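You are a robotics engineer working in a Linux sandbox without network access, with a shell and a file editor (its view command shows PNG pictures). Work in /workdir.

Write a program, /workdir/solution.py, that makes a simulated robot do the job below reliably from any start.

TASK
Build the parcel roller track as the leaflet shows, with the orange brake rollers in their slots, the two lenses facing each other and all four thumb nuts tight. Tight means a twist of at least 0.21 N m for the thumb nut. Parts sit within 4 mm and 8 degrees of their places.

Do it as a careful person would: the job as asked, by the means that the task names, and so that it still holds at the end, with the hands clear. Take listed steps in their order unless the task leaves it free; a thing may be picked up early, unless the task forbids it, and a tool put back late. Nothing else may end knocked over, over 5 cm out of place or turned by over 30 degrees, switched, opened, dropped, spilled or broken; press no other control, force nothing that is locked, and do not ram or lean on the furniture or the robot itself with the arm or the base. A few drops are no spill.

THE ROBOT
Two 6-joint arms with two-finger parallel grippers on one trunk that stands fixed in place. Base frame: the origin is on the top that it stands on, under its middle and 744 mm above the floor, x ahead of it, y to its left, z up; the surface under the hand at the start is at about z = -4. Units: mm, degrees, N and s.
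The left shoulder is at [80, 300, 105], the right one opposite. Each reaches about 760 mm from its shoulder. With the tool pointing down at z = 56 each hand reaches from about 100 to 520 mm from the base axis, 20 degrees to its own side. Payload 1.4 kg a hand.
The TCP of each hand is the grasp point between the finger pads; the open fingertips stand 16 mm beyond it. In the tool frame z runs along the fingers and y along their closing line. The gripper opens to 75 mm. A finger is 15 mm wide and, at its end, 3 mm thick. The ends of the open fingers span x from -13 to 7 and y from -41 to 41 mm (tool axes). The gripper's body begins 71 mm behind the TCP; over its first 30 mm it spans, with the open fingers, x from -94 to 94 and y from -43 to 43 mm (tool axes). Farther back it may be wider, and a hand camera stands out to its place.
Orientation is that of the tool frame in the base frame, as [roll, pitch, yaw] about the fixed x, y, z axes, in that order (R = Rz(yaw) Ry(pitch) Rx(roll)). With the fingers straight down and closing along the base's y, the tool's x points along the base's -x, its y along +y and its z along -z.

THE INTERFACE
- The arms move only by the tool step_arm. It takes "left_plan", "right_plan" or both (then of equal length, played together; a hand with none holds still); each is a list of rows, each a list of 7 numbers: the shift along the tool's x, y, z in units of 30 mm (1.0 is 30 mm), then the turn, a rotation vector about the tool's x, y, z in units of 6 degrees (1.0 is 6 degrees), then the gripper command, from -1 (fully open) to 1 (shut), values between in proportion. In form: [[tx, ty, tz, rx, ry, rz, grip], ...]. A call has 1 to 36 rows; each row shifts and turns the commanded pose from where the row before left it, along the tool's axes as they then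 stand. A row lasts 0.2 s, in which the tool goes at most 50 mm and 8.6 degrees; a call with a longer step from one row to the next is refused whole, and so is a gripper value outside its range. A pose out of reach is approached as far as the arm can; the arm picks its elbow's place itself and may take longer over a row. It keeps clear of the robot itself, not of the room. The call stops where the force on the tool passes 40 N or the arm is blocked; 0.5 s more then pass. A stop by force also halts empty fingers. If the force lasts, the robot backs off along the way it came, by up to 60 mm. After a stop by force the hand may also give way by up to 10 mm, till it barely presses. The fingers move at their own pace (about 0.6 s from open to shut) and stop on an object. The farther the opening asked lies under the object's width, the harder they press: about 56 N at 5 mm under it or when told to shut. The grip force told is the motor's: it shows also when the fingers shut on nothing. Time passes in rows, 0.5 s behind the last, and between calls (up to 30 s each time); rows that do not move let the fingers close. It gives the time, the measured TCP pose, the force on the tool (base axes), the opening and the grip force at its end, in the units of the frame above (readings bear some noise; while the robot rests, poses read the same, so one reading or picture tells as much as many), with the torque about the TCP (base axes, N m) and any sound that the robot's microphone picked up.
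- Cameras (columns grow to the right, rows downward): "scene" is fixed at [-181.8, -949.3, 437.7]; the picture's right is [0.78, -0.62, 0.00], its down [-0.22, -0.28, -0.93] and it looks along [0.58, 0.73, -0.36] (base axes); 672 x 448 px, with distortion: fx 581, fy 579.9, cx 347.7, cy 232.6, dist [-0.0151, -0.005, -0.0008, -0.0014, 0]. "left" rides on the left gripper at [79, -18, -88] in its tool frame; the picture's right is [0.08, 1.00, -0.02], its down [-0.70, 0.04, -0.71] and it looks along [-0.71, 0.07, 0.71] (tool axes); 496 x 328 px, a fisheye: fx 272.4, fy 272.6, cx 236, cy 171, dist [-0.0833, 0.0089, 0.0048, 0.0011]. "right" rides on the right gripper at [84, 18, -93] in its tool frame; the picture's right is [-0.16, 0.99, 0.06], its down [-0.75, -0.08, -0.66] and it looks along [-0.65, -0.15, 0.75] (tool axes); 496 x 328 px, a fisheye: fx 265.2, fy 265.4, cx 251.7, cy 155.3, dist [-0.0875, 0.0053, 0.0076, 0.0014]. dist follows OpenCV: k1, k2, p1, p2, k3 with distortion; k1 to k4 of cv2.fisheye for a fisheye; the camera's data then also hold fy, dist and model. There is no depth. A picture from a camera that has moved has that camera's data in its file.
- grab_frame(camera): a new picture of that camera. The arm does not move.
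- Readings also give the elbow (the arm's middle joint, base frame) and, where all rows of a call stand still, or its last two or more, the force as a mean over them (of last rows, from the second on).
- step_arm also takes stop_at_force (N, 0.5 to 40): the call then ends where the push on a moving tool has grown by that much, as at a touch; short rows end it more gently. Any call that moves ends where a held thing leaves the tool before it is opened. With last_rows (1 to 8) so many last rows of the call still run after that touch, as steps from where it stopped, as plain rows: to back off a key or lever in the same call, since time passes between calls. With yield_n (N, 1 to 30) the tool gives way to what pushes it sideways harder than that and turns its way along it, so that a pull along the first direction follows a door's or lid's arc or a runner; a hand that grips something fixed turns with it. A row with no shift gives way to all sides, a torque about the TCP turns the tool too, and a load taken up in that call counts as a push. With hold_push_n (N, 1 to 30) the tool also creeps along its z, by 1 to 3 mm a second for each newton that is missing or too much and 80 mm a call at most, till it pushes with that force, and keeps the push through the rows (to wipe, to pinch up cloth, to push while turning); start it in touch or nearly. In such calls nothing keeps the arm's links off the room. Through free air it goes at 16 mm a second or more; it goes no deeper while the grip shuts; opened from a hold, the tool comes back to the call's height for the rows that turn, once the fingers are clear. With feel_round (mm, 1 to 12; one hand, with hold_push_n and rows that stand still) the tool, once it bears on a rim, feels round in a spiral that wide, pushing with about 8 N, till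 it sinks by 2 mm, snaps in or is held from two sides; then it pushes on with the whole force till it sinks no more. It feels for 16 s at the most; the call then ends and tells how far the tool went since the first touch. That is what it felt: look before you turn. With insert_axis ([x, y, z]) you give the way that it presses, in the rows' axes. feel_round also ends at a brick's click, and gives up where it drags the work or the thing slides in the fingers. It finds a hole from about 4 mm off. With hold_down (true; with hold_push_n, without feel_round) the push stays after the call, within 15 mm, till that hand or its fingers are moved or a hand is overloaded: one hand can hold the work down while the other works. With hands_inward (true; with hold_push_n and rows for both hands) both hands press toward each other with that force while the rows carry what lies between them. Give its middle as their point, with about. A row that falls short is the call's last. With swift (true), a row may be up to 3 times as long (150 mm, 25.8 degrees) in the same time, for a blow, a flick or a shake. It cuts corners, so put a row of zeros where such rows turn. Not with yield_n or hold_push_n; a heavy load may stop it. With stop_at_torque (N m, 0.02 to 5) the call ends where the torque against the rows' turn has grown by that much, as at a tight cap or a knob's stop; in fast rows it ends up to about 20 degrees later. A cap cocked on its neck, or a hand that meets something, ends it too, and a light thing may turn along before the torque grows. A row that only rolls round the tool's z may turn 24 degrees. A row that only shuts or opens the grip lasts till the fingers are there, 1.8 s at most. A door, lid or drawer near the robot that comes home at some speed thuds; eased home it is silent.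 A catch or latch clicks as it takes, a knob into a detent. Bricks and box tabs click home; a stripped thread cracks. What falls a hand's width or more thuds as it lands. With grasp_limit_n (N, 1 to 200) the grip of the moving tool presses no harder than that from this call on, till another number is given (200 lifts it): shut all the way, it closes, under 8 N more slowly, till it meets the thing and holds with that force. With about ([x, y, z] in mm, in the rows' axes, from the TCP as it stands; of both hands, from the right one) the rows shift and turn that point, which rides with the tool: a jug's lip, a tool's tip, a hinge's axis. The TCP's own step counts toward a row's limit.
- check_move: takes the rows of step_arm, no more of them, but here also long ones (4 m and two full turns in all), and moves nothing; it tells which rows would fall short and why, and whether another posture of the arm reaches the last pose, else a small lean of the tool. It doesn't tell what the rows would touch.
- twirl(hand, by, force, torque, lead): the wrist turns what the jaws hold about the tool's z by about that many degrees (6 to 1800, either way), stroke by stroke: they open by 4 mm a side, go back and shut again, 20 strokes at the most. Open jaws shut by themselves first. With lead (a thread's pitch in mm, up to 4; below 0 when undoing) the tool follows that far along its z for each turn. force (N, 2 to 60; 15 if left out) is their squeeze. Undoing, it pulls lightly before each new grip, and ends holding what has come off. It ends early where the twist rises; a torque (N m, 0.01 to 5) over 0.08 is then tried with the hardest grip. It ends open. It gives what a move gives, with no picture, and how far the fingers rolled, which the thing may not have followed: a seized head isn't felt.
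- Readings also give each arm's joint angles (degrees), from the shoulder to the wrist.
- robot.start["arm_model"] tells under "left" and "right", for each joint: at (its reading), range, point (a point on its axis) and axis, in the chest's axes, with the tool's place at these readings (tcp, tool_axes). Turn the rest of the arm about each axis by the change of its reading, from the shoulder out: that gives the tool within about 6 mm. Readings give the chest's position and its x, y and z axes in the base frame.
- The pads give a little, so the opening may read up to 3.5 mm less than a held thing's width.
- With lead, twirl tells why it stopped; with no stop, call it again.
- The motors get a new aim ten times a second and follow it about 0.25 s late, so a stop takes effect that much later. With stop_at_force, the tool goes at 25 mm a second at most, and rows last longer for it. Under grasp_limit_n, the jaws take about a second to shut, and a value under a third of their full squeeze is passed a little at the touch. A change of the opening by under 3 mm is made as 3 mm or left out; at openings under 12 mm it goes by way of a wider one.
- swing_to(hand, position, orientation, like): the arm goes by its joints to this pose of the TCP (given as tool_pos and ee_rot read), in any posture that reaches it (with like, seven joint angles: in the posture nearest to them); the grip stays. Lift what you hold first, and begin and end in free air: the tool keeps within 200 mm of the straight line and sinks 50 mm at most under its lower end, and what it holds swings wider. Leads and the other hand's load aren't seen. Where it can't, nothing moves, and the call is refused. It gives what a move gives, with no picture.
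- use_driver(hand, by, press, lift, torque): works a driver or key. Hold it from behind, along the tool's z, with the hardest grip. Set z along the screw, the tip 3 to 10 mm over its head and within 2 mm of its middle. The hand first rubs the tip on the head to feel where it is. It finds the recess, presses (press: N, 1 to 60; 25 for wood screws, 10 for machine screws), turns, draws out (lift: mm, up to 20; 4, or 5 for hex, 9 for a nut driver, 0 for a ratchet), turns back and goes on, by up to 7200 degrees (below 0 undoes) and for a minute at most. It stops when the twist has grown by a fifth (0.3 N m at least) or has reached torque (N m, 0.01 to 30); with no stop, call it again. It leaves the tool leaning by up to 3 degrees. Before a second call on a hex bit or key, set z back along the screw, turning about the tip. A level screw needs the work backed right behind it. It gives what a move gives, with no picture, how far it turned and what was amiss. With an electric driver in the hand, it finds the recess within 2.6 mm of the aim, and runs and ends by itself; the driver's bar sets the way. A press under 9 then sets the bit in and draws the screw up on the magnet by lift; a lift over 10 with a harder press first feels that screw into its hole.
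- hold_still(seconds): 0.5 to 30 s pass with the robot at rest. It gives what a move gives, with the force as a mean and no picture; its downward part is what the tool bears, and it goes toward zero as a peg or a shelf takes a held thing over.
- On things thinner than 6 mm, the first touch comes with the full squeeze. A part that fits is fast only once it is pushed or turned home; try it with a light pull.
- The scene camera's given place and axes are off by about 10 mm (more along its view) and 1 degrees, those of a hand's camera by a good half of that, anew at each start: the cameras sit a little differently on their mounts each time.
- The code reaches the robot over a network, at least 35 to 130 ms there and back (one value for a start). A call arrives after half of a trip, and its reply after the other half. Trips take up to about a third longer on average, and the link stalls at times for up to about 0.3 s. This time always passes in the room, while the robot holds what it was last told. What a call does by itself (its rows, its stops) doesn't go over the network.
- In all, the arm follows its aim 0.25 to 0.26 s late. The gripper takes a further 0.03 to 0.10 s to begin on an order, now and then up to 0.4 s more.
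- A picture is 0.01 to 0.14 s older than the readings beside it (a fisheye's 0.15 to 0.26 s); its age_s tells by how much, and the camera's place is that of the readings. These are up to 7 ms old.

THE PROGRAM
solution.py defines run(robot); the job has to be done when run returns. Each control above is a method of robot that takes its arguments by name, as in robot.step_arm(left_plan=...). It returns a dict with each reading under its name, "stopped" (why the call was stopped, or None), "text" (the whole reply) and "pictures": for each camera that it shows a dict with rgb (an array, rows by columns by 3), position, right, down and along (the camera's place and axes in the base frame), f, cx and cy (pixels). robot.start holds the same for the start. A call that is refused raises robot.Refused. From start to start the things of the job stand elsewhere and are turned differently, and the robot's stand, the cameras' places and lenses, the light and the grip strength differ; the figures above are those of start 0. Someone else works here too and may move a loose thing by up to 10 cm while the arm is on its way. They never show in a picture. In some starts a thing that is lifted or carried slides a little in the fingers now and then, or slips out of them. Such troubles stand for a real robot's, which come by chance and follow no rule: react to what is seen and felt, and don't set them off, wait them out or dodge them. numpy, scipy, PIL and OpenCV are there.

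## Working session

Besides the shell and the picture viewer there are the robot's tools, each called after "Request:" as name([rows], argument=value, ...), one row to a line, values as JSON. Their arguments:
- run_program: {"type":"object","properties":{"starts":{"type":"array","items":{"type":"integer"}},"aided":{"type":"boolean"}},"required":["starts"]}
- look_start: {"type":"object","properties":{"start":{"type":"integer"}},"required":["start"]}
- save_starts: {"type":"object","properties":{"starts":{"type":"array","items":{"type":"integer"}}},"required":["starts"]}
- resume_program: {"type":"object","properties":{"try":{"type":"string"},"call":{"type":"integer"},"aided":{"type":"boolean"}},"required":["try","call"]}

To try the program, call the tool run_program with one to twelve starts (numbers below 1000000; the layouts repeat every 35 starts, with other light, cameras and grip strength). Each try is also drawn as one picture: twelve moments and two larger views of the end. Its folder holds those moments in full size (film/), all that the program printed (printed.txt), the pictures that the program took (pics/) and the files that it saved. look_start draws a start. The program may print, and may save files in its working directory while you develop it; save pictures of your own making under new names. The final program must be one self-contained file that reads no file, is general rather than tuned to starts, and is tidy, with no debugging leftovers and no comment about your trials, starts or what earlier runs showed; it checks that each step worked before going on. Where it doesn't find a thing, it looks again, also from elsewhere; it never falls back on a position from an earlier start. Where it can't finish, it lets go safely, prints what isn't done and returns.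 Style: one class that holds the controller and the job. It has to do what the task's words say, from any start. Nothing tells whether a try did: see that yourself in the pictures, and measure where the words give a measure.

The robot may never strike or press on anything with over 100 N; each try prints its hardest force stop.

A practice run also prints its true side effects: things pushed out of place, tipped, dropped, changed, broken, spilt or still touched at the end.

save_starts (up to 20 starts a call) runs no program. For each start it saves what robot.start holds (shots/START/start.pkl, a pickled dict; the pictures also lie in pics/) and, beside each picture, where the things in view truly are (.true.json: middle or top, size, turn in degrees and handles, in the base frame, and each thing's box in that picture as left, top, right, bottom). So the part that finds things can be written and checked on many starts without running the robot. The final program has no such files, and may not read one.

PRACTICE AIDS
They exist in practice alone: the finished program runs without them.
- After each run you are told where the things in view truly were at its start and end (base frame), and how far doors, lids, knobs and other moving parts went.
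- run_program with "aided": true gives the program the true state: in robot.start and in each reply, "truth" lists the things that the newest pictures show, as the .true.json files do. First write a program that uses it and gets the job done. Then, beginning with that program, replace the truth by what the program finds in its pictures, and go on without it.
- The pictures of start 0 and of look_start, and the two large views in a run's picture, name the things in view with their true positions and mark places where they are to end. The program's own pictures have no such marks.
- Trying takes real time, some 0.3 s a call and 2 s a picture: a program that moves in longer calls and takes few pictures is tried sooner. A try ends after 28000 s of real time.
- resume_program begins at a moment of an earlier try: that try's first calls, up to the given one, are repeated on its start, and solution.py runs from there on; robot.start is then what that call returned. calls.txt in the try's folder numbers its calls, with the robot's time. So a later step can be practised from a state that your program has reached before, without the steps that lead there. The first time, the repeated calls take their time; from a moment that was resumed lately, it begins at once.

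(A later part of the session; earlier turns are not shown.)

```bash
cd /workdir; cat src/40_survey.py
```

```text
    # ---- Finding things

    @contextmanager
    def recalled(self, shot):
        """Thinks the arms back to where they stood for a picture."""
        now = self.stance()
        self.take_stance(shot.stance)
        yield
        self.take_stance(now)

    def stance(self):
        return [(arm.joints, arm.sag, arm.play, arm.fingers.mesh) for arm in self.arm.values()]

    def take_stance(self, stance):
        for arm, state in zip(self.arm.values(), stance):
            arm.joints, arm.sag, arm.play, arm.fingers.mesh = state
            self.loosen(arm.slack, SLACK, keep=0.0)

    def prepare(self, shots):
        """Notes where the pictures were taken from and which of their pixels the robot and the leaflets leave free."""
        for shot in shots:
            with self.recalled(shot):
                shot.camera = self.where(self.arm[shot.hand].camera)
                blinds = [(thing, frame) for thing, frame in self.stage(shot) if thing.kind == "arm"]
            pixels = np.moveaxis(np.indices(shot.shape)[::-1, 2::4, 2::4], 0, -1)
            hidden = self.cast(blinds, self.rays(shot.lens, pixels).reshape(-1, 3)).thing.reshape(pixels.shape[:2]) >= 0
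            hidden = cv2.dilate(hidden.astype(np.float32), np.ones((3, 3)))
            shot.layers["free"] = shot.layers["valid"] * (cv2.resize(hidden, shot.shape[::-1]) < 0.5)

    def gather(self, shots, layer, *grids):
        """A layer of the pictures at a grid of points over the bench: the least of several grids, near views counting most."""
        total, weights = 0.0, 0.02
        for shot in shots:
            seen = [cv2.transform(grid, (inverse(shot.camera) @ pose([0, 0, self.bench]))[:3]) for grid in grids]
            pixels = [self.project(shot.lens, points) for points in seen]
            free, value = (np.min([self.sample(shot, name, at) for at in pixels], 0) for name in ("free", layer))
            weight = free * (400 ** 2 / np.maximum(np.square(seen[0]).sum(-1), 250 ** 2)) ** 3
            total, weights = total + weight * value, weights + weight
        return (total / weights).astype(np.float32)

    @staticmethod
    def grid(area, level=0.0):
        xs, ys = (np.arange(low, high + CELL / 2, CELL) for low, high in area)
        return np.dstack(np.broadcast_arrays(xs[:, None], ys, level))

    def candidates(self, shots, kind, area, count):
        """The places where a part's cross section best fits the bench as seen from above, each as (fit, pose)."""
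        sign, shape = SIGNS[kind], self.meshes[kind]
        seen = self.gather(shots, sign.layer, *(self.grid(area, level * self.size) for level in sign.levels))
        reach = CELL * int((sign.reach * self.size + 16) / CELL)
        window = self.grid([(-reach, reach)] * 2) / self.size + (0, 0, sign.levels[-1] - sign.lift)
        section = cv2.GaussianBlur((distance_to(shape, window) < 0).astype(np.float32), (0, 0), 0.7)
        best, yaws = np.zeros((2, *seen.shape))
        for yaw in np.arange(0, sign.period, 360 / sign.reach):
            inside = cv2.warpAffine(section, cv2.getRotationMatrix2D([reach / CELL] * 2, yaw, 1), section.shape)
            near = cv2.dilate(inside, cv2.getStructuringElement(cv2.MORPH_ELLIPSE, (9, 9)))
            near /= near.sum()
            inside -= (inside * near).sum()
            spread = cv2.filter2D(seen ** 2, -1, near) - cv2.filter2D(seen, -1, near) ** 2
            fit = cv2.filter2D(seen, -1, inside * near) / np.sqrt((spread + sign.faint ** 2) * (inside ** 2 * near).sum())
            best, yaws = np.maximum(best, fit), np.where(fit > best, yaw, yaws)
        places, found = self.grid(area, sign.lift * self.size), []
        if kind == "stop" and not self.steps:  # at first it stands in a wooden rack
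            best *= np.minimum(0.6 + 5 * cv2.blur(self.gather(shots, "orange", places), (17, 17)), 1)
        for part in self.parts:
            if part.parent is None:
                best[self.covers(part.mesh, self.where(part), self.size, places, 4)] = 0
        for _ in range(count):
            cell = np.unravel_index(best.argmax(), best.shape)
            found.append((best[cell], pose(places[cell], rot([0, 0, yaws[cell]]))))
            best[self.covers(shape, found[-1][1], self.size * np.array([1.8, 1]), places, 16)] = 0
        return found

    @staticmethod
    def covers(shape, frame, scale, points, margin):
        """Which points lie over or under a shape's bounding box."""
        local = apply(inverse(frame), points)[..., :2]
        return ((local > shape.low[:2] * scale - margin) & (local < shape.high[:2] * scale + margin)).all(-1)

    def review(self, shots, thing, most=4):
        """Fits a thing to the stored pictures that show it best. Returns the mean share of its outline that was found."""
        points = apply(self.where(thing), self.scale_of(thing) * lattice(thing.mesh.low, thing.mesh.high, 60))

        def worth(shot):
            seen = apply(inverse(shot.camera), points)
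            return (self.sample(shot, "free", self.project(shot.lens, seen)[None]) / np.linalg.norm(seen, axis=1)).sum()

        shares = []
        for shot in sorted(shots, key=worth, reverse=True)[:most]:
            with self.recalled(shot):
                shares.append(self.match(shot, thing))
        shares = [share for share in shares if share is not None]
        return sum(shares) / (len(shares) + 0.2)

    def find_base(self, shots):
        """Finds the base plate by its arrow, then the kit's size and both arms' calibration from its outline."""
        self.prepare(shots)
        for shot in shots:
            shot.fit, shot.arrow = self.candidates([shot], "base", MIDDLE, 1)[0]
        best = [max((shot for shot in shots if shot.hand == hand), key=lambda shot: shot.fit) for hand in HANDS]
        if min(shot.fit for shot in best) < 0.55:
            raise Trouble("the base plate isn't seen")
        self.base = self.new_thing("base", None, best[0].arrow, [50, 50, 0, 0, 0, 10])
        self.parts.append(self.base)
        for shot in shots:
            if shot in best or shot.fit > 0.8:
                with self.recalled(shot):
                    for end in ([-70, 0, KIT.plate], [70, 0, KIT.plate]):
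                        self.sight(shot, self.base, end, apply(inverse(shot.camera) @ pose([0, 0, self.bench]) @ shot.arrow, end))
        start, trials = (self.mean, self.cov), []
        for size in (0.93, 0.965, 1.0, 1.035, 1.07):
            self.mean, self.cov = start
            self.observe(np.eye(1, len(self.mean)), [size - self.size], [0.012])
            share = sum(self.review([shot for shot in shots if shot.hand == hand], self.base) for hand in HANDS)
            trials.append((share, self.mean, self.cov))
        self.say("sizes", np.array([(trial[0], trial[1][0]) for trial in trials]).ravel())  # DEV
        _, self.mean, self.cov = max(trials, key=lambda trial: trial[0])

    def sight(self, shot, thing, point, ray):
        """Notes that a point of a thing lies on a ray of the camera."""
        seen = apply(inverse(self.where(self.arm[shot.hand].camera)) @ self.where(thing), point)
        across = np.linalg.svd([ray])[2][1:]
        self.observe(across @ adjoint(pose(-seen))[:3] @ self.seen_slopes(shot, thing)[:6], -across @ seen, [4, 4])

    def new_part(self, kind, local):
        return self.new_thing(kind, None, local, self.lying(kind))

    def lying(self, kind, spread=5.0):
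        """The doubt in the pose of a part that lies on the bench or in its rack."""
        turn = min(np.degrees(spread / self.meshes[kind].high[0]), SIGNS[kind].period / 8)
        return [spread, spread, 0.1 * spread * (SIGNS[kind].lift > 0), 0, 0, turn]

    def find(self, shots, kind, area, count):
        """Adds the parts of a kind that the pictures show in an area, up to a given number, and returns them.

        Once the work has begun, a part may have left its rack for the bare bench.
        """
        self.prepare(shots)
        known, found = (self.mean, self.cov, self.parts), []
        drops = {0, (SIGNS[kind].lift + self.meshes[kind].low[2]) * self.size * bool(self.steps)}

        def trial(fit, local):
            self.parts = self.parts + [self.new_part(kind, local)]
            share = self.review(shots, self.parts[-1])
            self.mean, self.cov, self.parts = known
            return Record(score=fit * share, local=local)

        trials = [max((trial(fit, pose([0, 0, -drop]) @ local) for drop in drops), key=attrgetter("score"))
                  for fit, local in self.candidates(shots, kind, area, count + 6) if fit > 0.3]
        self.trials = trials  # DEV
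        self.say("find", kind, np.sort([best.score for best in trials])[::-1][:count + 1])  # DEV
        for best in sorted(trials, key=attrgetter("score"), reverse=True)[:count]:
            if best.score > 0.12:
                found.append(self.new_part(kind, best.local))
                self.parts.append(found[-1])
                self.review(shots, found[-1], most=7)
        return found

    def find_leaflet(self, shots, near):
        """Finds a leaning sheet by its light rim, near a pose. Returns its pose scaled by its width, or None."""
        run, ones = np.linspace(0.04, 0.96, 12), np.ones(12)
        rim = np.column_stack([np.zeros(48), np.r_[run, run, ones, 0 * ones] - 0.5, np.r_[0 * ones, ones, run, run] * LEAFLET.height])
        outward = np.repeat([[0, 0, -1], [0, 0, 1], [0, 1, 0], [0, -1, 0]], 12, 0)

        def sheet(x, y, yaw, width):
            return pose([x, y, 2], width * rot([0, 0, yaw]) @ rot([0, LEAFLET.lean, 0]))

        guess, spread = [*near[:2, 3], yaw_of(near), 415], np.array([40, 55, 4, 15])
        for gap in np.geomspace(0.04, 0.005, 10):
            trials = guess + spread * self.random.normal(size=(500, 4))
            sheets = np.array([sheet(*trial) for trial in trials])
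            inner, outer = (self.gather(shots, "bright", apply(sheets, rim + side * gap * outward)) for side in (-1, 1))
            contrasts = np.clip(inner - outer, -0.3, 0.5).mean(1)
            best = trials[np.argsort(-contrasts)[:30]]
            guess, spread = best.mean(0), 1.2 * best.std(0)
        self.say("leaflet", guess, contrasts.max())  # DEV
        if contrasts.max() < 0.08:
            return None
        corners = apply(sheet(*guess), box([0], (-0.5, 0.5), (0, LEAFLET.height)))
        self.furnish(np.vstack([corners, corners * (1, 1, 0)]))
        return sheet(*guess)

    def furnish(self, corners, tone="arm"):
        self.furniture.append(Record(kind=tone, parent=None, mesh=mesh([(tone, corners)])))

    def find_leaflets(self, shots):
        """Maps the robot's mast, the leaflet beyond the base plate and any that stands next to it. Returns the first."""
        self.furniture = []
        self.furnish(np.vstack([can(60, (0, 120), sides=8), box((-250, -30), (-30, 30), [500])]))
        self.prepare(shots)
        sheet = self.find_leaflet(shots, self.where(self.base) @ pose([0, 260, 0], rot([0, 0, 90])))
        if sheet is None:
            raise Trouble("the leaflet isn't seen")
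        self.find_leaflet(shots, pose(-800 * unit(sheet[:3, 1])) @ sheet)
        return sheet

    def find_racks(self, shots, sheet):
        """Maps the racks under the kit's parts. Any other wood is a rack of other work, whose parts may stand tall."""
        self.prepare(shots)
        places = self.grid(BENCH, 15.0)
        wood = cv2.blur(self.gather(shots, "orange", places), (3, 3)) > 0.09
        apart = wood.copy()
        for part in self.parts:
            frame = self.where(part)
            if part.kind not in (*BEAMS, "nut"):
                wood[self.covers(part.mesh, frame, self.size, places, 35)] = False
                apart[self.covers(part.mesh, frame, self.size, places, 60)] = False
            if part.kind in RACKS:
                (x, y, z), frame[2, 3] = RACKS[part.kind], 0
                self.furnish(apply(frame, self.size * box((-x, x), (-y, y), (0, z))), "wood")
        count, labels = cv2.connectedComponents(wood.astype(np.uint8))
        along = pose(turn=rot([0, 0, yaw_of(sheet)]))
        for label in range(1, count):
            patch = apply(inverse(along), places[labels == label])
            if apart[labels == label].sum() * CELL ** 2 > 300:
                self.furnish(apply(along, box(*zip(patch.min(0) - (22, 100, 15), patch.max(0) + (22, 0, 120)))), "wood")

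    def read_leaflet(self, shots, sheet):
        """The slots that the leaflet's view from above gives to the brake rollers, counted along the arrow."""
        xs = np.arange(-200, 201, 2.0)
        strip = apply(sheet, LEAFLET.plan + LEAFLET.scale * np.dstack(np.broadcast_arrays(0, -xs, np.arange(-40, 41, 10)[:, None])))
        blue, orange = (self.gather(shots, layer, strip).mean(0) for layer in ("blue", "orange"))
        blue, orange = blue / max(blue.max(), 0.1), orange / max(orange.max(), 0.1)
        slots = (np.arange(8) - 3.5) * KIT.pitch + np.arange(-30, 31, 2)[:, None]
        slots = slots[np.interp(slots[..., None] + np.arange(-12, 13, 4), xs, blue + orange).sum((1, 2)).argmax()]
        brakes = np.flatnonzero(np.interp(slots, xs, orange - blue) > 0)
        self.say("slots", slots[0], np.interp(slots, xs, orange - blue))  # DEV
        if len(brakes) != SIGNS["brake"].count:
            raise Trouble("the leaflet can't be read")
        return brakes

    def sweep(self):
        """Pictures of the whole bench from high above."""
        shots = []
        for hand in HANDS:
            self.rest(hand)
        for hand, side in SIDE.items():
            self.set_grip(hand, 2, wait=False)
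            for posture in SWEEP * (side, 1, 1, 1, side, side):
                self.travel(hand, posture)
                shots.append(shot := self.snap(hand))
                shot.layers = {name: layer.astype(np.float16) for name, layer in shot.layers.items()}
            self.rest(hand)
        return shots

    def view(self, hands, target, distance, elevation, bearings=(), focus=None):
        """Looks at a point with the first of some hands that can. Returns the picture, or None."""
        for hand in hands:
            posture = self.viewpoint(hand, target, distance, elevation, bearings)
            if posture is not None and (path := self.route(hand, posture)) is not None:
                self.travel(hand, posture, path)
                return self.look(hand, focus)
        return None

    @staticmethod
    def nearer(point):
        return HANDS if point[1] > 0 else HANDS[::-1]

    def calibrate(self):
        """Looks at the base plate from near by, with the wrists bent many ways."""
        self.cov *= 4
        for hand, side in SIDE.items():
            for x, distance, elevation, azimuth in CLOSE_VIEWS:
                self.view([hand], apply(self.where(self.base), [x * side, 0, 20]), distance, elevation, [azimuth * side])
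                self.say("calibrate", hand, self.base.share, self.mean[:2] * (100, 1), np.sqrt(np.diag(self.cov)[:2]) * (100, 1))  # DEV
            self.rest(hand)

    def survey(self):
        """Finds the parts and what stands round them, and reads the leaflet."""
        shots = self.sweep()
        self.find_base(shots)
        brake_slots = self.read_leaflet(shots, sheet := self.find_leaflets(shots))
        for kind, sign in SIGNS.items():
            if kind != "base":
                self.find(shots, kind, BENCH, sign.count)
        self.find_racks(shots, sheet)
        self.calibrate()
        self.find_racks(shots, self.find_leaflets(shots))
        self.extent = np.array([self.where(part)[:2, 3] for part in self.parts] + [arm.foot[:2] for arm in self.arm.values()])
        self.steps = self.seats(brake_slots)

    def follow_base(self, hand):
        """Judges by the hand's last picture whether the base plate has been moved, and if so, finds it again from above."""

        def share():
            seen = [part for part in self.parts if self.base in (part, part.parent) and part.share is not None]
            return (sum(part.share * part.points for part in seen) + 20) / (sum(part.points for part in seen) + 40)

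        self.note("assembly", share=share())  # DEV
        if share() > 0.3:
            return
        self.say("BASE LOST", share())  # DEV
        before = self.where(self.base)
        for bearing in (0, -60, 60, 0):
            if shot := self.view([OTHER[hand]], before[:3, 3], 380, 60, [bearing]):
                self.rematch(shot, self.base, (0, 4, 10) + (20, 35, 50) * 5)
                self.look(shot.hand)
                self.say("refound", share(), self.moved(self.base, before))  # DEV
                if share() > 0.45:
                    break
        if share() < 0.45 or self.moved(self.base, before) > 4:
            raise Trouble("the base plate has been moved")

    def moved(self, part, before):
        """How far either end of a part lies from where it did at an earlier pose."""
        return np.linalg.norm(apply(self.where(part) - before, self.ends(part)), axis=1).max()

    def lose(self, part, why="isn't where it should be"):
        """Forgets where a part was thought to be."""
        self.last_seen[part.kind] = self.where(part)[:3, 3]
        self.parts.remove(part)
        if part.parent in HANDS:
            self.arm[part.parent].held = None
        for seat in sum(self.steps, []):
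            if seat.part is part:
                seat.part, seat.done = None, False
        raise Trouble(f"the {part.kind} {why}")

    def search_for(self, kind, count):
        """Looks for missing parts: round the place where one was last seen, else all over the bench."""
        if kind in self.last_seen:
            x, y, _ = place = self.last_seen.pop(kind) * (1, 1, 0)
            self.rest(self.nearer(place)[1])
            shots = [self.view(self.nearer(place), place, 330, 70, [azimuth]) for azimuth in (-70, 0, 70)]
            area = [(middle - 330, middle + 330) for middle in (x, y)]
            if any(shots) and self.find([shot for shot in shots if shot], kind, area, count):
                return
        self.find(self.sweep(), kind, BENCH, count)

    def face_lens(self, block):
        """Looks round the sensor or the reflector till its lens's side is known, and turns its model that way."""
        for distance in (170, 170, 170, 230, 230, 230, 200, 200):
            second, best = np.argsort(block.sides)[-2:]
            if min(block.sides[best], 3) - block.sides[second] > 1.5 and block.sides[best] > -0.4:
                local = block.local @ nudge(self.mean[block.delta]) @ pose(turn=rot([0, 0, 90 * best]))
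                self.attach(block, block.parent, local, self.lying(block.kind, 1.0))
                block.sides = np.roll(block.sides, -best)
                return
            frame, side = self.where(block), np.argmax(block.sides + self.random.normal(0, 0.3, 4))
            middle = apply(frame, [0, 0, KIT.lens_z])
            self.view(self.nearer(middle), middle, distance, 40, [yaw_of(frame) + 90 * side + 180], block)
            self.say("lens", side, block.share, block.sides)  # DEV
```

```bash
cd /workdir; cat src/50_plan.py src/60_handle.py
```

```text
    # ---- Choosing grips

    def grips(self, kind):
        """Ways to hold a part, as tool poses in its frame, and how awkward each is."""
        fit, grips, costs = FITS[kind], [], []
        for side, shift, tilt in product(fit.sides, fit.shifts, TILTS):
            turn = rot([0, 0, side]) @ rot([0, 180 + tilt, 0])
            grips.append(pose(self.size * np.array([shift, 0, fit.height]), turn) @ pose([0, 0, fit.depth - FINGER[0][0]]))
            costs.append((tilt / 22) ** 2 + abs(shift) / 9)
        return np.array(grips), np.array(costs)

    def variants(self, kind, taking=False):
        """Turns that leave a part the same, and their costs. When it is taken, the closing fingers may also square it a little."""
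        fit, turns, costs = FITS[kind], [], []
        axis = np.array([kind in (*BEAMS, "nut"), 0, 1.5 * (kind in BLOCKS)])
        skews = (0, -7, 7, -14, 14) if taking and axis.any() else [0]
        middle = pose([0, 0, fit.height * self.size])
        for yaw, spin, skew in product(fit.yaws, fit.spins, skews):
            turns.append(middle @ pose(turn=rot([0, 0, yaw]) @ rot(skew * axis + [spin, 0, 0])) @ inverse(middle))
            costs.append((spin / 10) ** 2 + (skew / 6) ** 2)
        return np.array(turns), np.array(costs)

    def room(self, hand, part, tools, opening):
        """The gap that an open hand has at tool poses and on the way up from them."""
        points, lifts = self.hand_points(hand, opening), np.array([pose([0, 0, lift]) for lift in (0, 20)])
        postures = self.posture_for(hand, self.eased(hand, lifts[:, None] @ tools)).reshape(-1, 6)
        gaps = self.clearance(hand, postures, points, [part], OTHER[hand], floor=False, limit=12).reshape(2, -1).min(0)
        heights = apply(tools, points)[..., 2] - self.bench - np.interp(points[:, 2], (-60, 16), (5, 0.5))
        return np.where(heights.min(1) > 0, gaps, -1)

    def effort(self, hand, part, tools, rise, spare):
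        """How near the arm comes to its limits and to other things at tool poses and above them; infinite where it can't.

        Poses like those at which a hand has snagged cost more.
        """
        leeway, raised = self.leeway(hand, self.posture_for(hand, tools)), self.eased(hand, pose([0, 0, rise]) @ tools)
        leans = np.degrees(np.linalg.norm(raised[..., 2] - tools[..., 2], axis=-1))
        costs, able = np.full(leeway.shape, np.inf), (leeway > 1.5) & (self.leeway(hand, self.posture_for(hand, raised)) > 1)
        if able.any():
            gaps = self.room(hand, part, tools[able], FITS[part.kind].width * self.size + spare)
            costs[able] = 9 * np.exp(-leeway[able] / 4) + (leans[able] / 2) ** 2 + np.where(gaps > 0, 7 * np.exp(-gaps / 4), np.inf)
        for snag in self.snags:
            costs += 8 * np.exp(-np.square((tools - snag) / [0.5, 0.5, 0.5, 30]).sum((-2, -1)))
        return costs

    def ways(self, part, frame, rise=25.0, spare=8.0, taking=False):
        """For each hand and grip, the least cost of holding a part at a pose, and the variant of the pose that has it."""
        turns, extra = self.variants(part.kind, taking)
        tools = frame @ turns[:, None] @ self.grips(part.kind)[0]
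        costs = np.array([self.effort(hand, part, tools, rise, spare) for hand in HANDS]) + extra[:, None]
        return Record(costs=costs.min(1), turns=turns[costs.argmin(1)])

    def ways_in(self, part, seat):
        return self.ways(part, self.seat_pose(seat), FITS[part.kind].entry * self.size + 10, 3)

    def transfer(self, part, seat, take, put):
        """The best hand and grip for both taking a part and putting it down."""
        grips, awkward = self.grips(part.kind)
        costs = take.costs + put.costs + awkward
        best = np.unravel_index(costs.argmin(), costs.shape)
        return Record(part=part, seat=seat, cost=costs[best], hand=HANDS[best[0]], grip=grips[best[1]], take=take.turns[best],
                      put=put.turns[best], aside=np.eye(4), watchers=[HANDS[best[0]]])

    def spots(self, part):
        """Bare places on the bench, among the kit's own, where a part can be set down."""
        others = [(thing, frame) for thing, frame in self.scenery() if thing is not part]
        points = self.size * lattice(part.mesh.low, part.mesh.high, 20)
        for _ in range(3000):
            place = self.random.dirichlet(np.full(len(self.extent), 0.2)) @ self.extent
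            yaw = yaw_of(self.where(self.base)) + self.random.normal(0, 8 if part.kind in BEAMS else 90)
            spot = Record(parent=None, local=pose([*place, -part.mesh.low[2] * self.size], rot([0, 0, yaw])))
            there = apply(self.seat_pose(spot), points)
            if place[0] > 110 and all(distance_to(thing.mesh, apply(inverse(frame), there) / self.scale_of(thing)).min() > 25
                                      for thing, frame in others):
                yield spot

    def relay(self, part, take, put, limit):
        """The move to the best place for setting a part down and taking it anew; None if all cost more than a limit."""
        best = None
        for number, spot in enumerate(islice(self.spots(part), 60)):
            there = self.ways(part, self.seat_pose(spot))
            move = self.transfer(part, spot, take, there)
            cost = move.cost + self.transfer(part, None, there, put).cost
            if cost < limit:
                limit, best = cost, move
                best.total = cost  # DEV
            if best and number > 20:
                break
        return best

    def next_move(self, seats):
        """Shares out the loose parts among seats of one kind. Returns the easiest move, which may end at a relay place."""
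        parts = self.loose(seats[0].kind)
        takes = [self.ways(part, self.where(part), taking=True) for part in parts]
        puts = [self.ways_in(parts[0], seat) for seat in seats]
        moves = [[self.transfer(part, seat, take, put) for seat, put in zip(seats, puts)] for part, take in zip(parts, takes)]
        costs = np.minimum([[move.cost for move in row] for row in moves], 30)
        row, column = min(zip(*linear_sum_assignment(costs ** 2)), key=lambda pair: costs[pair])
        move = moves[row][column]
        if move.cost > 16 and np.isfinite(takes[row].costs).any():
            move = self.relay(move.part, takes[row], puts[column], move.cost - 6) or move
        return move

    def loose(self, kind):
        return [part for part in self.parts if part.kind == kind and part.parent is None]

    def seats(self, brake_slots):
        """Where the parts go, in the base plate's frame at size 1 and in the leaflet's order."""
        k = KIT
        rollers = [("brake" if slot in brake_slots else "roller",
                    pose([(slot - 3.5) * k.pitch, 0, k.axis], rot([0, 0, 90]))) for slot in range(8)]
        steps = [[("rail", pose([0, y, k.plate])) for y in (k.stud_y, -k.stud_y)],
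                 [seat for seat in rollers if seat[0] == "roller"], [seat for seat in rollers if seat[0] == "brake"],
                 [("bar", pose([0, y, k.plate + 34])) for y in (k.stud_y, -k.stud_y)],
                 [("nut", pose([x, y, k.thread])) for x in (-k.stud_x, k.stud_x) for y in (k.stud_y, -k.stud_y)],
                 [("reflector", pose([k.post_x, k.post_y, k.post_top - FITS["reflector"].entry], rot([0, 0, -90]))),
                  ("sensor", pose([k.post_x, -k.post_y, k.post_top - FITS["sensor"].entry], rot([0, 0, 90]))),
                  ("stop", pose([k.pocket_x, 0, k.plate], rot([0, 0, 90])))]]
        return [[Record(kind=kind, parent=self.base, local=local, part=None, done=False) for kind, local in step] for step in steps]

    def seat_pose(self, seat):
        if seat.parent is None:
            return pose([0, 0, self.bench]) @ seat.local
        return self.where(seat.parent) @ pose(self.size * seat.local[:3, 3], seat.local[:3, :3])

    # ---- Handling

    def set_grip(self, hand, width, wait=True):
        arm = self.arm[hand]
        arm.grip = float(np.clip(1 - 2 * width / FULL_OPENING, -1, 1))
        if wait:
            self.order("step_arm", **{hand + "_plan": [[0] * 6 + [arm.grip]] * 3})

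    def shut(self, hand, force=200):
        self.arm[hand].grip = 1.0
        self.order("step_arm", **{hand + "_plan": [[0] * 6 + [1.0]] * 6}, grasp_limit_n=force)

    def go(self, hand, posture):
        """Travels to a posture, with the other arm at rest."""
        self.rest(OTHER[hand])
        self.travel(hand, posture)

    def rest(self, hand):
        if np.abs(self.posture(hand) - REST[hand]).max() > 8:
            self.travel(hand, REST[hand])

    def above(self, hand, tool, most):
        """The posture as high over a tool pose as the arm reaches, up to a given height."""
        postures = self.posture_for(hand, self.eased(hand, np.array([pose([0, 0, lift]) @ tool for lift in np.arange(most, -1, -3)])))
        postures = postures[np.isfinite(postures[:, 0])]
        if not len(postures):
            raise Trouble(f"out of the {hand} arm's reach")
        return postures[0]

    def rise(self, hand, height):
        self.glide(hand, pose([0, 0, height]) @ self.tool(hand), step=6, free=False)

    def press(self, hand, push):
        self.follow(hand, [self.posture(hand)], rest=3, free=False, push=push)

    def settle(self, hand, goal, point, weights, tolerance, tries, free=True):
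        goal = self.eased(hand, goal)
        for _ in range(tries):
            if np.linalg.norm(weights * self.miss(hand, goal, point)) < tolerance:
                break
            self.steer(hand, goal, point, weights, free)

    def confirm(self, hand, part):
        """Looks whether a part that no hand holds is about where it is thought to be.

        A beam looks alike all along, so one that has moved is sought afresh from where its ends show.
        """
        before = self.where(part)
        self.look(hand, part)
        if part.parent is self.base:
            self.follow_base(hand)
        if part.share == 0:
            self.look(hand, part)
        if part.share == 0 or part.kind in BEAMS and part.parent is None and self.moved(part, before) > 7:
            self.lose(part)

    def pick(self, move):
        hand, part, fit = move.hand, move.part, FITS[move.part.kind]
        arm, width = self.arm[hand], fit.width * self.size

        def aim(lift=0.0):
            return pose([0, 0, lift]) @ self.where(part) @ move.take @ move.grip

        gap = np.nan_to_num(self.room(hand, part, aim()[None], width + 8)[0])
        self.snags.append(aim())  # till it has worked
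        self.set_grip(hand, width + np.clip(4 + gap, 7, 16), wait=False)
        self.go(hand, self.above(hand, aim(), 65))
        self.confirm(hand, part)
        for _ in range(3):
            self.glide(hand, aim(part.mesh.high[2] * self.size - move.grip[2, 3] + 22))
            self.confirm(hand, part)
            self.settle(hand, aim(self.tool(hand)[2, 3] - aim()[2, 3]), PADS, np.array([0.6, 0.6, 0.3, 0.1, 0.1, 0.3]), 1.0, tries=3)
            self.glide(hand, aim(), step=5, free=False)
            self.settle(hand, aim(), PADS, np.array([1, 1, 0.8, 0.3, 0.3, 0.6]), 1.3, tries=4)
            self.say("at grip", part.share, self.miss(hand, aim(), PADS))  # DEV
            if np.linalg.norm(self.miss(hand, aim(), PADS)[:3]) < 3.5:
                break
        else:
            self.lose(part, "can't be reached by the fingers")
        self.shut(hand)
        self.say("width", arm.width, width)  # DEV
        if not -4.5 < arm.width - width < 4:
            self.lose(part, "isn't gripped squarely")
        self.snags.pop()
        self.take_over(move)
        self.rise(hand, 50)
        self.look(hand)
        self.say("held", part.share, self.mean[part.delta])  # DEV

    def drag(self, nut):
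        """Draws in a nut that lies too far off for any grip: the shut fingers reach out aslant and bear on its far edge."""
        hand = self.nearer(self.where(nut)[:3, 3])[0]
        outward = unit((self.where(nut)[:3, 3] - self.arm[hand].foot) * (1, 1, 0))
        angles = box((-105, -90, -75, 75, 90, 105), range(114, 150, 3), np.degrees(np.arctan2(outward[1], outward[0])) + (-12, 0, 12))
        turns = np.array([pose(turn=turn) for turn in Rotation.from_euler("zyz", angles, degrees=True).as_matrix()])

        def aims(lift):
            edge = apply(self.where(nut), [0, 0, nut.mesh.high[2] * self.size + lift]) + nut.mesh.high[0] * outward
            return pose(edge) @ turns @ pose([0, 0, -FINGER[0][0]])

        costs = self.effort(hand, nut, aims(0), 20, -FITS["nut"].width * self.size) - angles[:, 1] / 4
        best = costs.argmin()
        self.say("== drag", hand, angles[best], costs[best], self.where(nut)[:2, 3], self.reply["t"])  # DEV
        if np.isinf(costs[best]):
            return
        self.set_grip(hand, 0, wait=False)
        self.go(hand, self.above(hand, aims(0)[best], 60))
        self.confirm(hand, nut)
        self.glide(hand, aims(14)[best])
        self.confirm(hand, nut)
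        self.settle(hand, aims(10)[best], PADS, np.array([0.6, 0.6, 0.3, 0.1, 0.1, 0.1]), 1.0, tries=3)
        self.glide(hand, aims(0)[best], step=3, free=False)
        self.say("on nut", self.miss(hand, aims(0)[best], PADS))  # DEV
        self.glide(hand, pose(-75 * outward) @ aims(0)[best], step=4, free=False, push=2)
        self.say("dragged", self.miss(hand, aims(0)[best], PADS))  # DEV
        self.rise(hand, 50)

    def take_over(self, move):
        """Lets a part ride on the hand that has shut on it, centred and squared by the pads."""
        part, meant = move.part, move.grip[:3, :3].T
        found = inverse(self.tool(move.hand)) @ self.where(part) @ self.variants(part.kind)[0]
        turns = rotvec(found[:, :3, :3] @ meant.T)
        off = turns[np.linalg.norm(turns, axis=1).argmin()]
        centre, turn = self.size * np.array([0, 0, FITS[part.kind].height]), rot([0, off[1], 0]) @ meant
        self.attach(part, move.hand, pose(apply(found[0], centre) * (1, 0, 1) - turn @ centre, turn), np.zeros(6))
        self.allow_slip(part, [1, 0.6, 1, 0.7 + 0.2 * abs(off[0]), 1.5, 0.5 + 0.2 * abs(off[2])])
        self.arm[move.hand].held = part
        self.loosen(self.arm[move.hand].bias, [0.6, 0.2, 0.6, 0.5, 0.4, 0.1], keep=0.0)

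    def hold(self, move):
        return inverse(self.tool(move.hand)) @ self.where(move.part)

    def aim(self, move, lift):
        """The tool's pose that has the held part so high over its seat."""
        over = pose([0, 0, lift]) @ self.seat_pose(move.seat) @ move.aside @ move.put
        return self.eased(move.hand, over @ inverse(self.hold(move)))

    def ends(self, part):
        return np.outer([-0.92, 0.92], [part.mesh.high[0] * self.size, 0, 0])

    def offsets(self, move):
        """How far both ends of a part are from where they belong."""
        ends = self.ends(move.part)
        return apply(self.where(move.part), ends) - apply(self.seat_pose(move.seat) @ move.put, ends)

    def pin(self, move):
        """Notes that both ends of the held part are guided by the studs."""
        (frame, slopes), (_, below) = self.frame(move.part), self.frame(self.base)
        rows = [adjoint(pose(-end))[:2] @ (slopes - below) for end in apply(frame, self.ends(move.part))]
        self.observe(np.vstack(rows), -self.offsets(move)[:, :2].ravel(), np.full(4, 0.5))

    def watch(self, move):
        """Brings the free hand to where it sees the held part's nearer end and its seat from the side. Tells whether it could."""
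        hand, sight = OTHER[move.hand], self.where(self.arm[move.hand].camera)[:3, 2]
        end = max(apply(self.where(move.part), self.ends(move.part)), key=lambda point: SIDE[hand] * point[1])
        across = np.degrees(np.arctan2(sight[1], sight[0])) + self.random.normal([90, -90], 15)
        return any(self.view([hand], end, distance, 35, across) for distance in (190, 270))

    def line_up(self, move, lift, tolerance, tries, free=True):
        """Steers the held part to a height over its seat, minding most what the seat leaves least room for."""
        lever = np.radians(move.part.mesh.high[0])
        weights = np.array([1, 1, 0.3, *[max(0.3 * lever, 0.4)] * 2, 0.05 if move.part.kind == "nut" else max(lever, 0.3)])
        self.settle(move.hand, self.aim(move, lift), self.hold(move)[:3, 3], weights, tolerance, tries, free)

    def sunk(self, move, lift):
        """Whether both ends of the held part have come down to about a height, at once or after another nudge."""
        for nudges in (0, 1):
            self.line_up(move, lift, 0, nudges, free=False)
            for hand in move.watchers:
                self.look(hand)
            self.show(f"sunk{lift:.0f}", move)  # DEV
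            if self.offsets(move)[:, 2].max() < lift + 4:
                return True
        return False

    def engage(self, move, attempt):
        """Lines the held part up over its seat and lowers it till the seat guides it. Tells whether it went in."""
        hand, part = move.hand, move.part
        entry, bottom = FITS[part.kind].entry * self.size, NUT.start * self.size * (part.kind == "nut")
        x, y, across = self.random.normal(0, min(0.3 * attempt, 1), 3)
        move.aside = pose([x, y, 0], rot([0, 0, across / 5]))
        self.glide(hand, self.aim(move, entry + 9), step=5, free=not attempt)
        self.look(hand)
        self.follow_base(hand)
        self.show("near", move)  # DEV
        if part.kind in (*BEAMS, "stop") and not attempt or attempt % 3 == 2:
            move.watchers = [hand, OTHER[hand]][:1 + self.watch(move)]
            self.show(f"watch{len(move.watchers)}", move)  # DEV
        self.line_up(move, entry + 4, 1.2, 3)
        for watcher in move.watchers:
            self.look(watcher)
        self.line_up(move, entry + 4, 0.8, 6)
        self.show("set", move)  # DEV
        self.line_up(move, entry - 3, 0, 1, free=False)
        self.show("in", move)  # DEV
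        for depth in (7, 16)[:1 + (part.kind in BEAMS)]:
            self.glide(hand, self.aim(move, max(entry - depth, bottom)), step=3, free=False)
            if not self.sunk(move, max(entry - depth, bottom)):
                return False
        return True

    def bottom_out(self, move):
        """Lowers the part that its seat guides and presses it home. Tells whether it went all the way down."""
        hand, bottom = move.hand, NUT.start * self.size * (move.part.kind == "nut")
        if move.part.kind in BEAMS:
            self.pin(move)
        move.aside = np.eye(4)
        for push, tolerance in ((4, 2.5), (8, 3), (14, 4.9 * self.size if bottom else 4)):
            self.glide(hand, self.aim(move, bottom - 2), step=5, free=False)
            self.press(hand, push)
            self.look(hand)
            self.show("down", move)  # DEV
            heights = self.offsets(move)[:, 2] - bottom
            if heights.mean() < tolerance and heights.max() < tolerance + 2:
                return True
        return False

    def let_go(self, move):
        hand, part, width = move.hand, move.part, FITS[move.part.kind].width * self.size
        gap = np.nan_to_num(self.room(hand, part, self.tool(hand)[None], width)[0])
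        self.arm[hand].held = None
        self.set_grip(hand, width + np.clip(gap + 1, 4, 12))
        height = NUT.start * (part.kind == "nut" and move.seat.parent is not None)
        self.attach(part, move.seat.parent, pose([0, 0, height]) @ move.seat.local, np.zeros(6))
        self.doubt(part, 1.5)
        self.rise(hand, 55)
        self.confirm(hand, part)

    def set_down(self, move):
        """Leaves the held part on the bench."""
        self.go(move.hand, self.above(move.hand, self.aim(move, 0), 45))
        self.look(move.hand)
        self.glide(move.hand, self.aim(move, 8), step=6)
        self.glide(move.hand, self.aim(move, -2), step=3, free=False)
        self.press(move.hand, 4)
        self.let_go(move)

    def place(self, move):
        """Puts the held part into its seat. What sits on the studs isn't lifted again, since it would jam."""
        hand, part, seat = move.hand, move.part, move.seat
        self.go(hand, self.above(hand, self.aim(move, FITS[part.kind].entry * self.size), 30))
        self.look(hand)
        self.follow_base(hand)
        self.show("hover", move)  # DEV
        for attempt in range(9):
            placed = self.engage(move, attempt) and (self.bottom_out(move) or part.kind in BEAMS)
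            self.doubt(self.base, 0.4)
            if placed:
                break
        else:
            self.snags.append(self.aim(move, 0))
            raise Trouble(f"the {part.kind} doesn't go in")
        self.let_go(move)
        self.say("after", attempt, part.share, self.mean[part.delta], "base", self.mean[self.base.delta])  # DEV
        seat.part = part
        if part.kind != "nut":
            self.inspect(seat)
            seat.done = True

    def inspect(self, seat):
        """Makes sure that a part sits in its seat, looking from more sides while that is in doubt. If not, it counts as loose.

        How deep an upright part has gone shows only from the side.
        """
        part, ends = seat.part, self.ends(seat.part)
        heading = yaw_of(self.where(part)) + np.array([0, 180])

        def seated():
            return (np.abs(apply(inverse(self.seat_pose(seat)) @ self.where(part), ends) - ends) < (4.5, 3.3, 3.3)).all()

        if part.kind not in UPRIGHTS and seated():
            return
        for bearing in (55, -55, 90, 25):
            middle = apply(self.where(part), [0, 0, part.mesh.high[2] / 2])
            self.view(self.nearer(middle), middle, 200, 35, heading + bearing, part)
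            self.say("inspect", part.share, self.mean[part.delta])  # DEV
            if part.share != 0 and seated():
                return
        self.attach(part, None, pose([0, 0, -self.bench]) @ self.where(part), np.ones(6))
        seat.part, seat.done = None, False
        raise Trouble(f"the {part.kind} doesn't sit right")

    # ---- Screwing

    def plan_strokes(self, seat):
        """The hand, the grip and the run of clockwise angles that turn a nut farthest in one go."""
        (grips, awkward), yaws, options = self.grips("nut"), np.arange(0, -360, -5), []
        tools = self.seat_pose(seat) @ np.array([pose(turn=rot([0, 0, yaw])) for yaw in yaws]) @ grips[:, None]
        for hand, number in product(HANDS, np.flatnonzero(awkward < 1)):
            blocked = np.flatnonzero(np.tile(self.effort(hand, seat.part, tools[number], 12, NUT.spare) > 7, 2))
            first, count = blocked[np.diff(blocked).argmax()] + 1, np.diff(blocked).max() - 1
            options.append((count - 6 * awkward[number], hand, grips[number], -5.0 * np.arange(first, first + count)))
        _, hand, grip, run = max(options, key=lambda option: option[0])
        if len(run) < 10:
            raise Trouble("no hand can turn the nut")
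        return hand, grip, run

    def wrench(self, hand, postures):
        """Turns on in small steps with a hard grip while the twist rises. Tells whether the nut is tight."""
        self.shut(hand)
        shift = self.arm[hand].joints - self.posture(hand)
        for step, posture in enumerate(postures[1:] - postures[0] + self.posture(hand)):
            self.send(hand, posture[None] + shift + 0.8 * FRICTION * np.clip((posture - self.posture(hand)) / 0.2, -1, 1))
            twist = abs(self.reply[hand + "_torque"][2])
            self.say("wrench", self.reply[hand + "_torque"], self.reply[hand + "_ft_force"], posture - self.posture(hand))  # DEV
            if twist > NUT.tight or step > 3 and twist < NUT.snug:
                break
        return twist > NUT.tight

    def tighten(self, seat):
        """Runs a nut down its stud in strokes, with a grip so light that it slips before the thread is harmed."""
        nut, (hand, grip, run) = seat.part, self.plan_strokes(seat)
        opening, turned, snug = FITS["nut"].width * self.size + NUT.spare, 0.0, False
        self.say("== strokes", hand, grip[:3, 2], run[[0, -1]])  # DEV

        def height():
            return self.where(nut)[2, 3] - self.seat_pose(seat)[2, 3]

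        def tools(yaws):
            lift = np.clip(height(), 0, NUT.start * self.size + 3) + 2
            return self.seat_pose(seat) @ np.array([pose([0, 0, lift], rot([0, 0, yaw])) for yaw in yaws]) @ grip

        def path(yaws):
            postures = self.posture_for(hand, self.eased(hand, tools(yaws)))
            return postures[np.isfinite(postures[:, 0])]

        self.set_grip(hand, opening, wait=False)
        self.go(hand, self.above(hand, tools(run)[0], 40))
        self.confirm(hand, nut)
        self.glide(hand, tools(run)[0], step=5)
        while not seat.done and turned < 2 * 360 * NUT.start / NUT.pitch:
            self.settle(hand, tools(run)[0], PADS, np.array([1, 1, 0.7, 0.2, 0.2, 0.05]), 1.2, tries=3)
            if snug or height() < 1.5:
                seat.done = self.wrench(hand, path(np.arange(run[0], run[-1], -2.5)[:30]))
            if not seat.done:
                self.shut(hand, NUT.squeeze)
                first = np.linalg.norm(tools(run)[:, :3, 0] - self.tool(hand)[:3, 0], axis=1).argmin()
                stroke = np.linspace(run[first], run[-1], int((run[first] - run[-1]) / 7.5) + 2)
                snug = not self.follow(hand, path(stroke[1:]), rest=0, free=False, push=2, stop_at_torque=NUT.snug)
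                turned += run[0] - run[-1]
                self.say("stroke", snug, turned, self.miss(hand, tools(run)[-1], PADS), self.arm[hand].width)  # DEV
            self.follow(hand, [self.posture(hand)], rest=0, free=False)
            self.set_grip(hand, opening)
            if not seat.done:
                last = np.linalg.norm(tools(run)[:, :3, 0] - self.tool(hand)[:3, 0], axis=1).argmin()
                self.follow(hand, path(np.linspace(run[last], run[0], int((run[0] - run[last]) / 7.5) + 2)), free=False)
                self.anchor(hand, self.arm[hand].aim)
            self.loosen(nut.delta, [0, 0, 0.7, 0, 0, 0])
            self.doubt(self.base, 0.2)
            self.confirm(hand, nut)
            self.say("  nut", nut.share, height(), self.mean[self.base.delta])  # DEV
        self.rise(hand, 45)
        if not seat.done:
            raise Trouble("a nut doesn't get tight")
```

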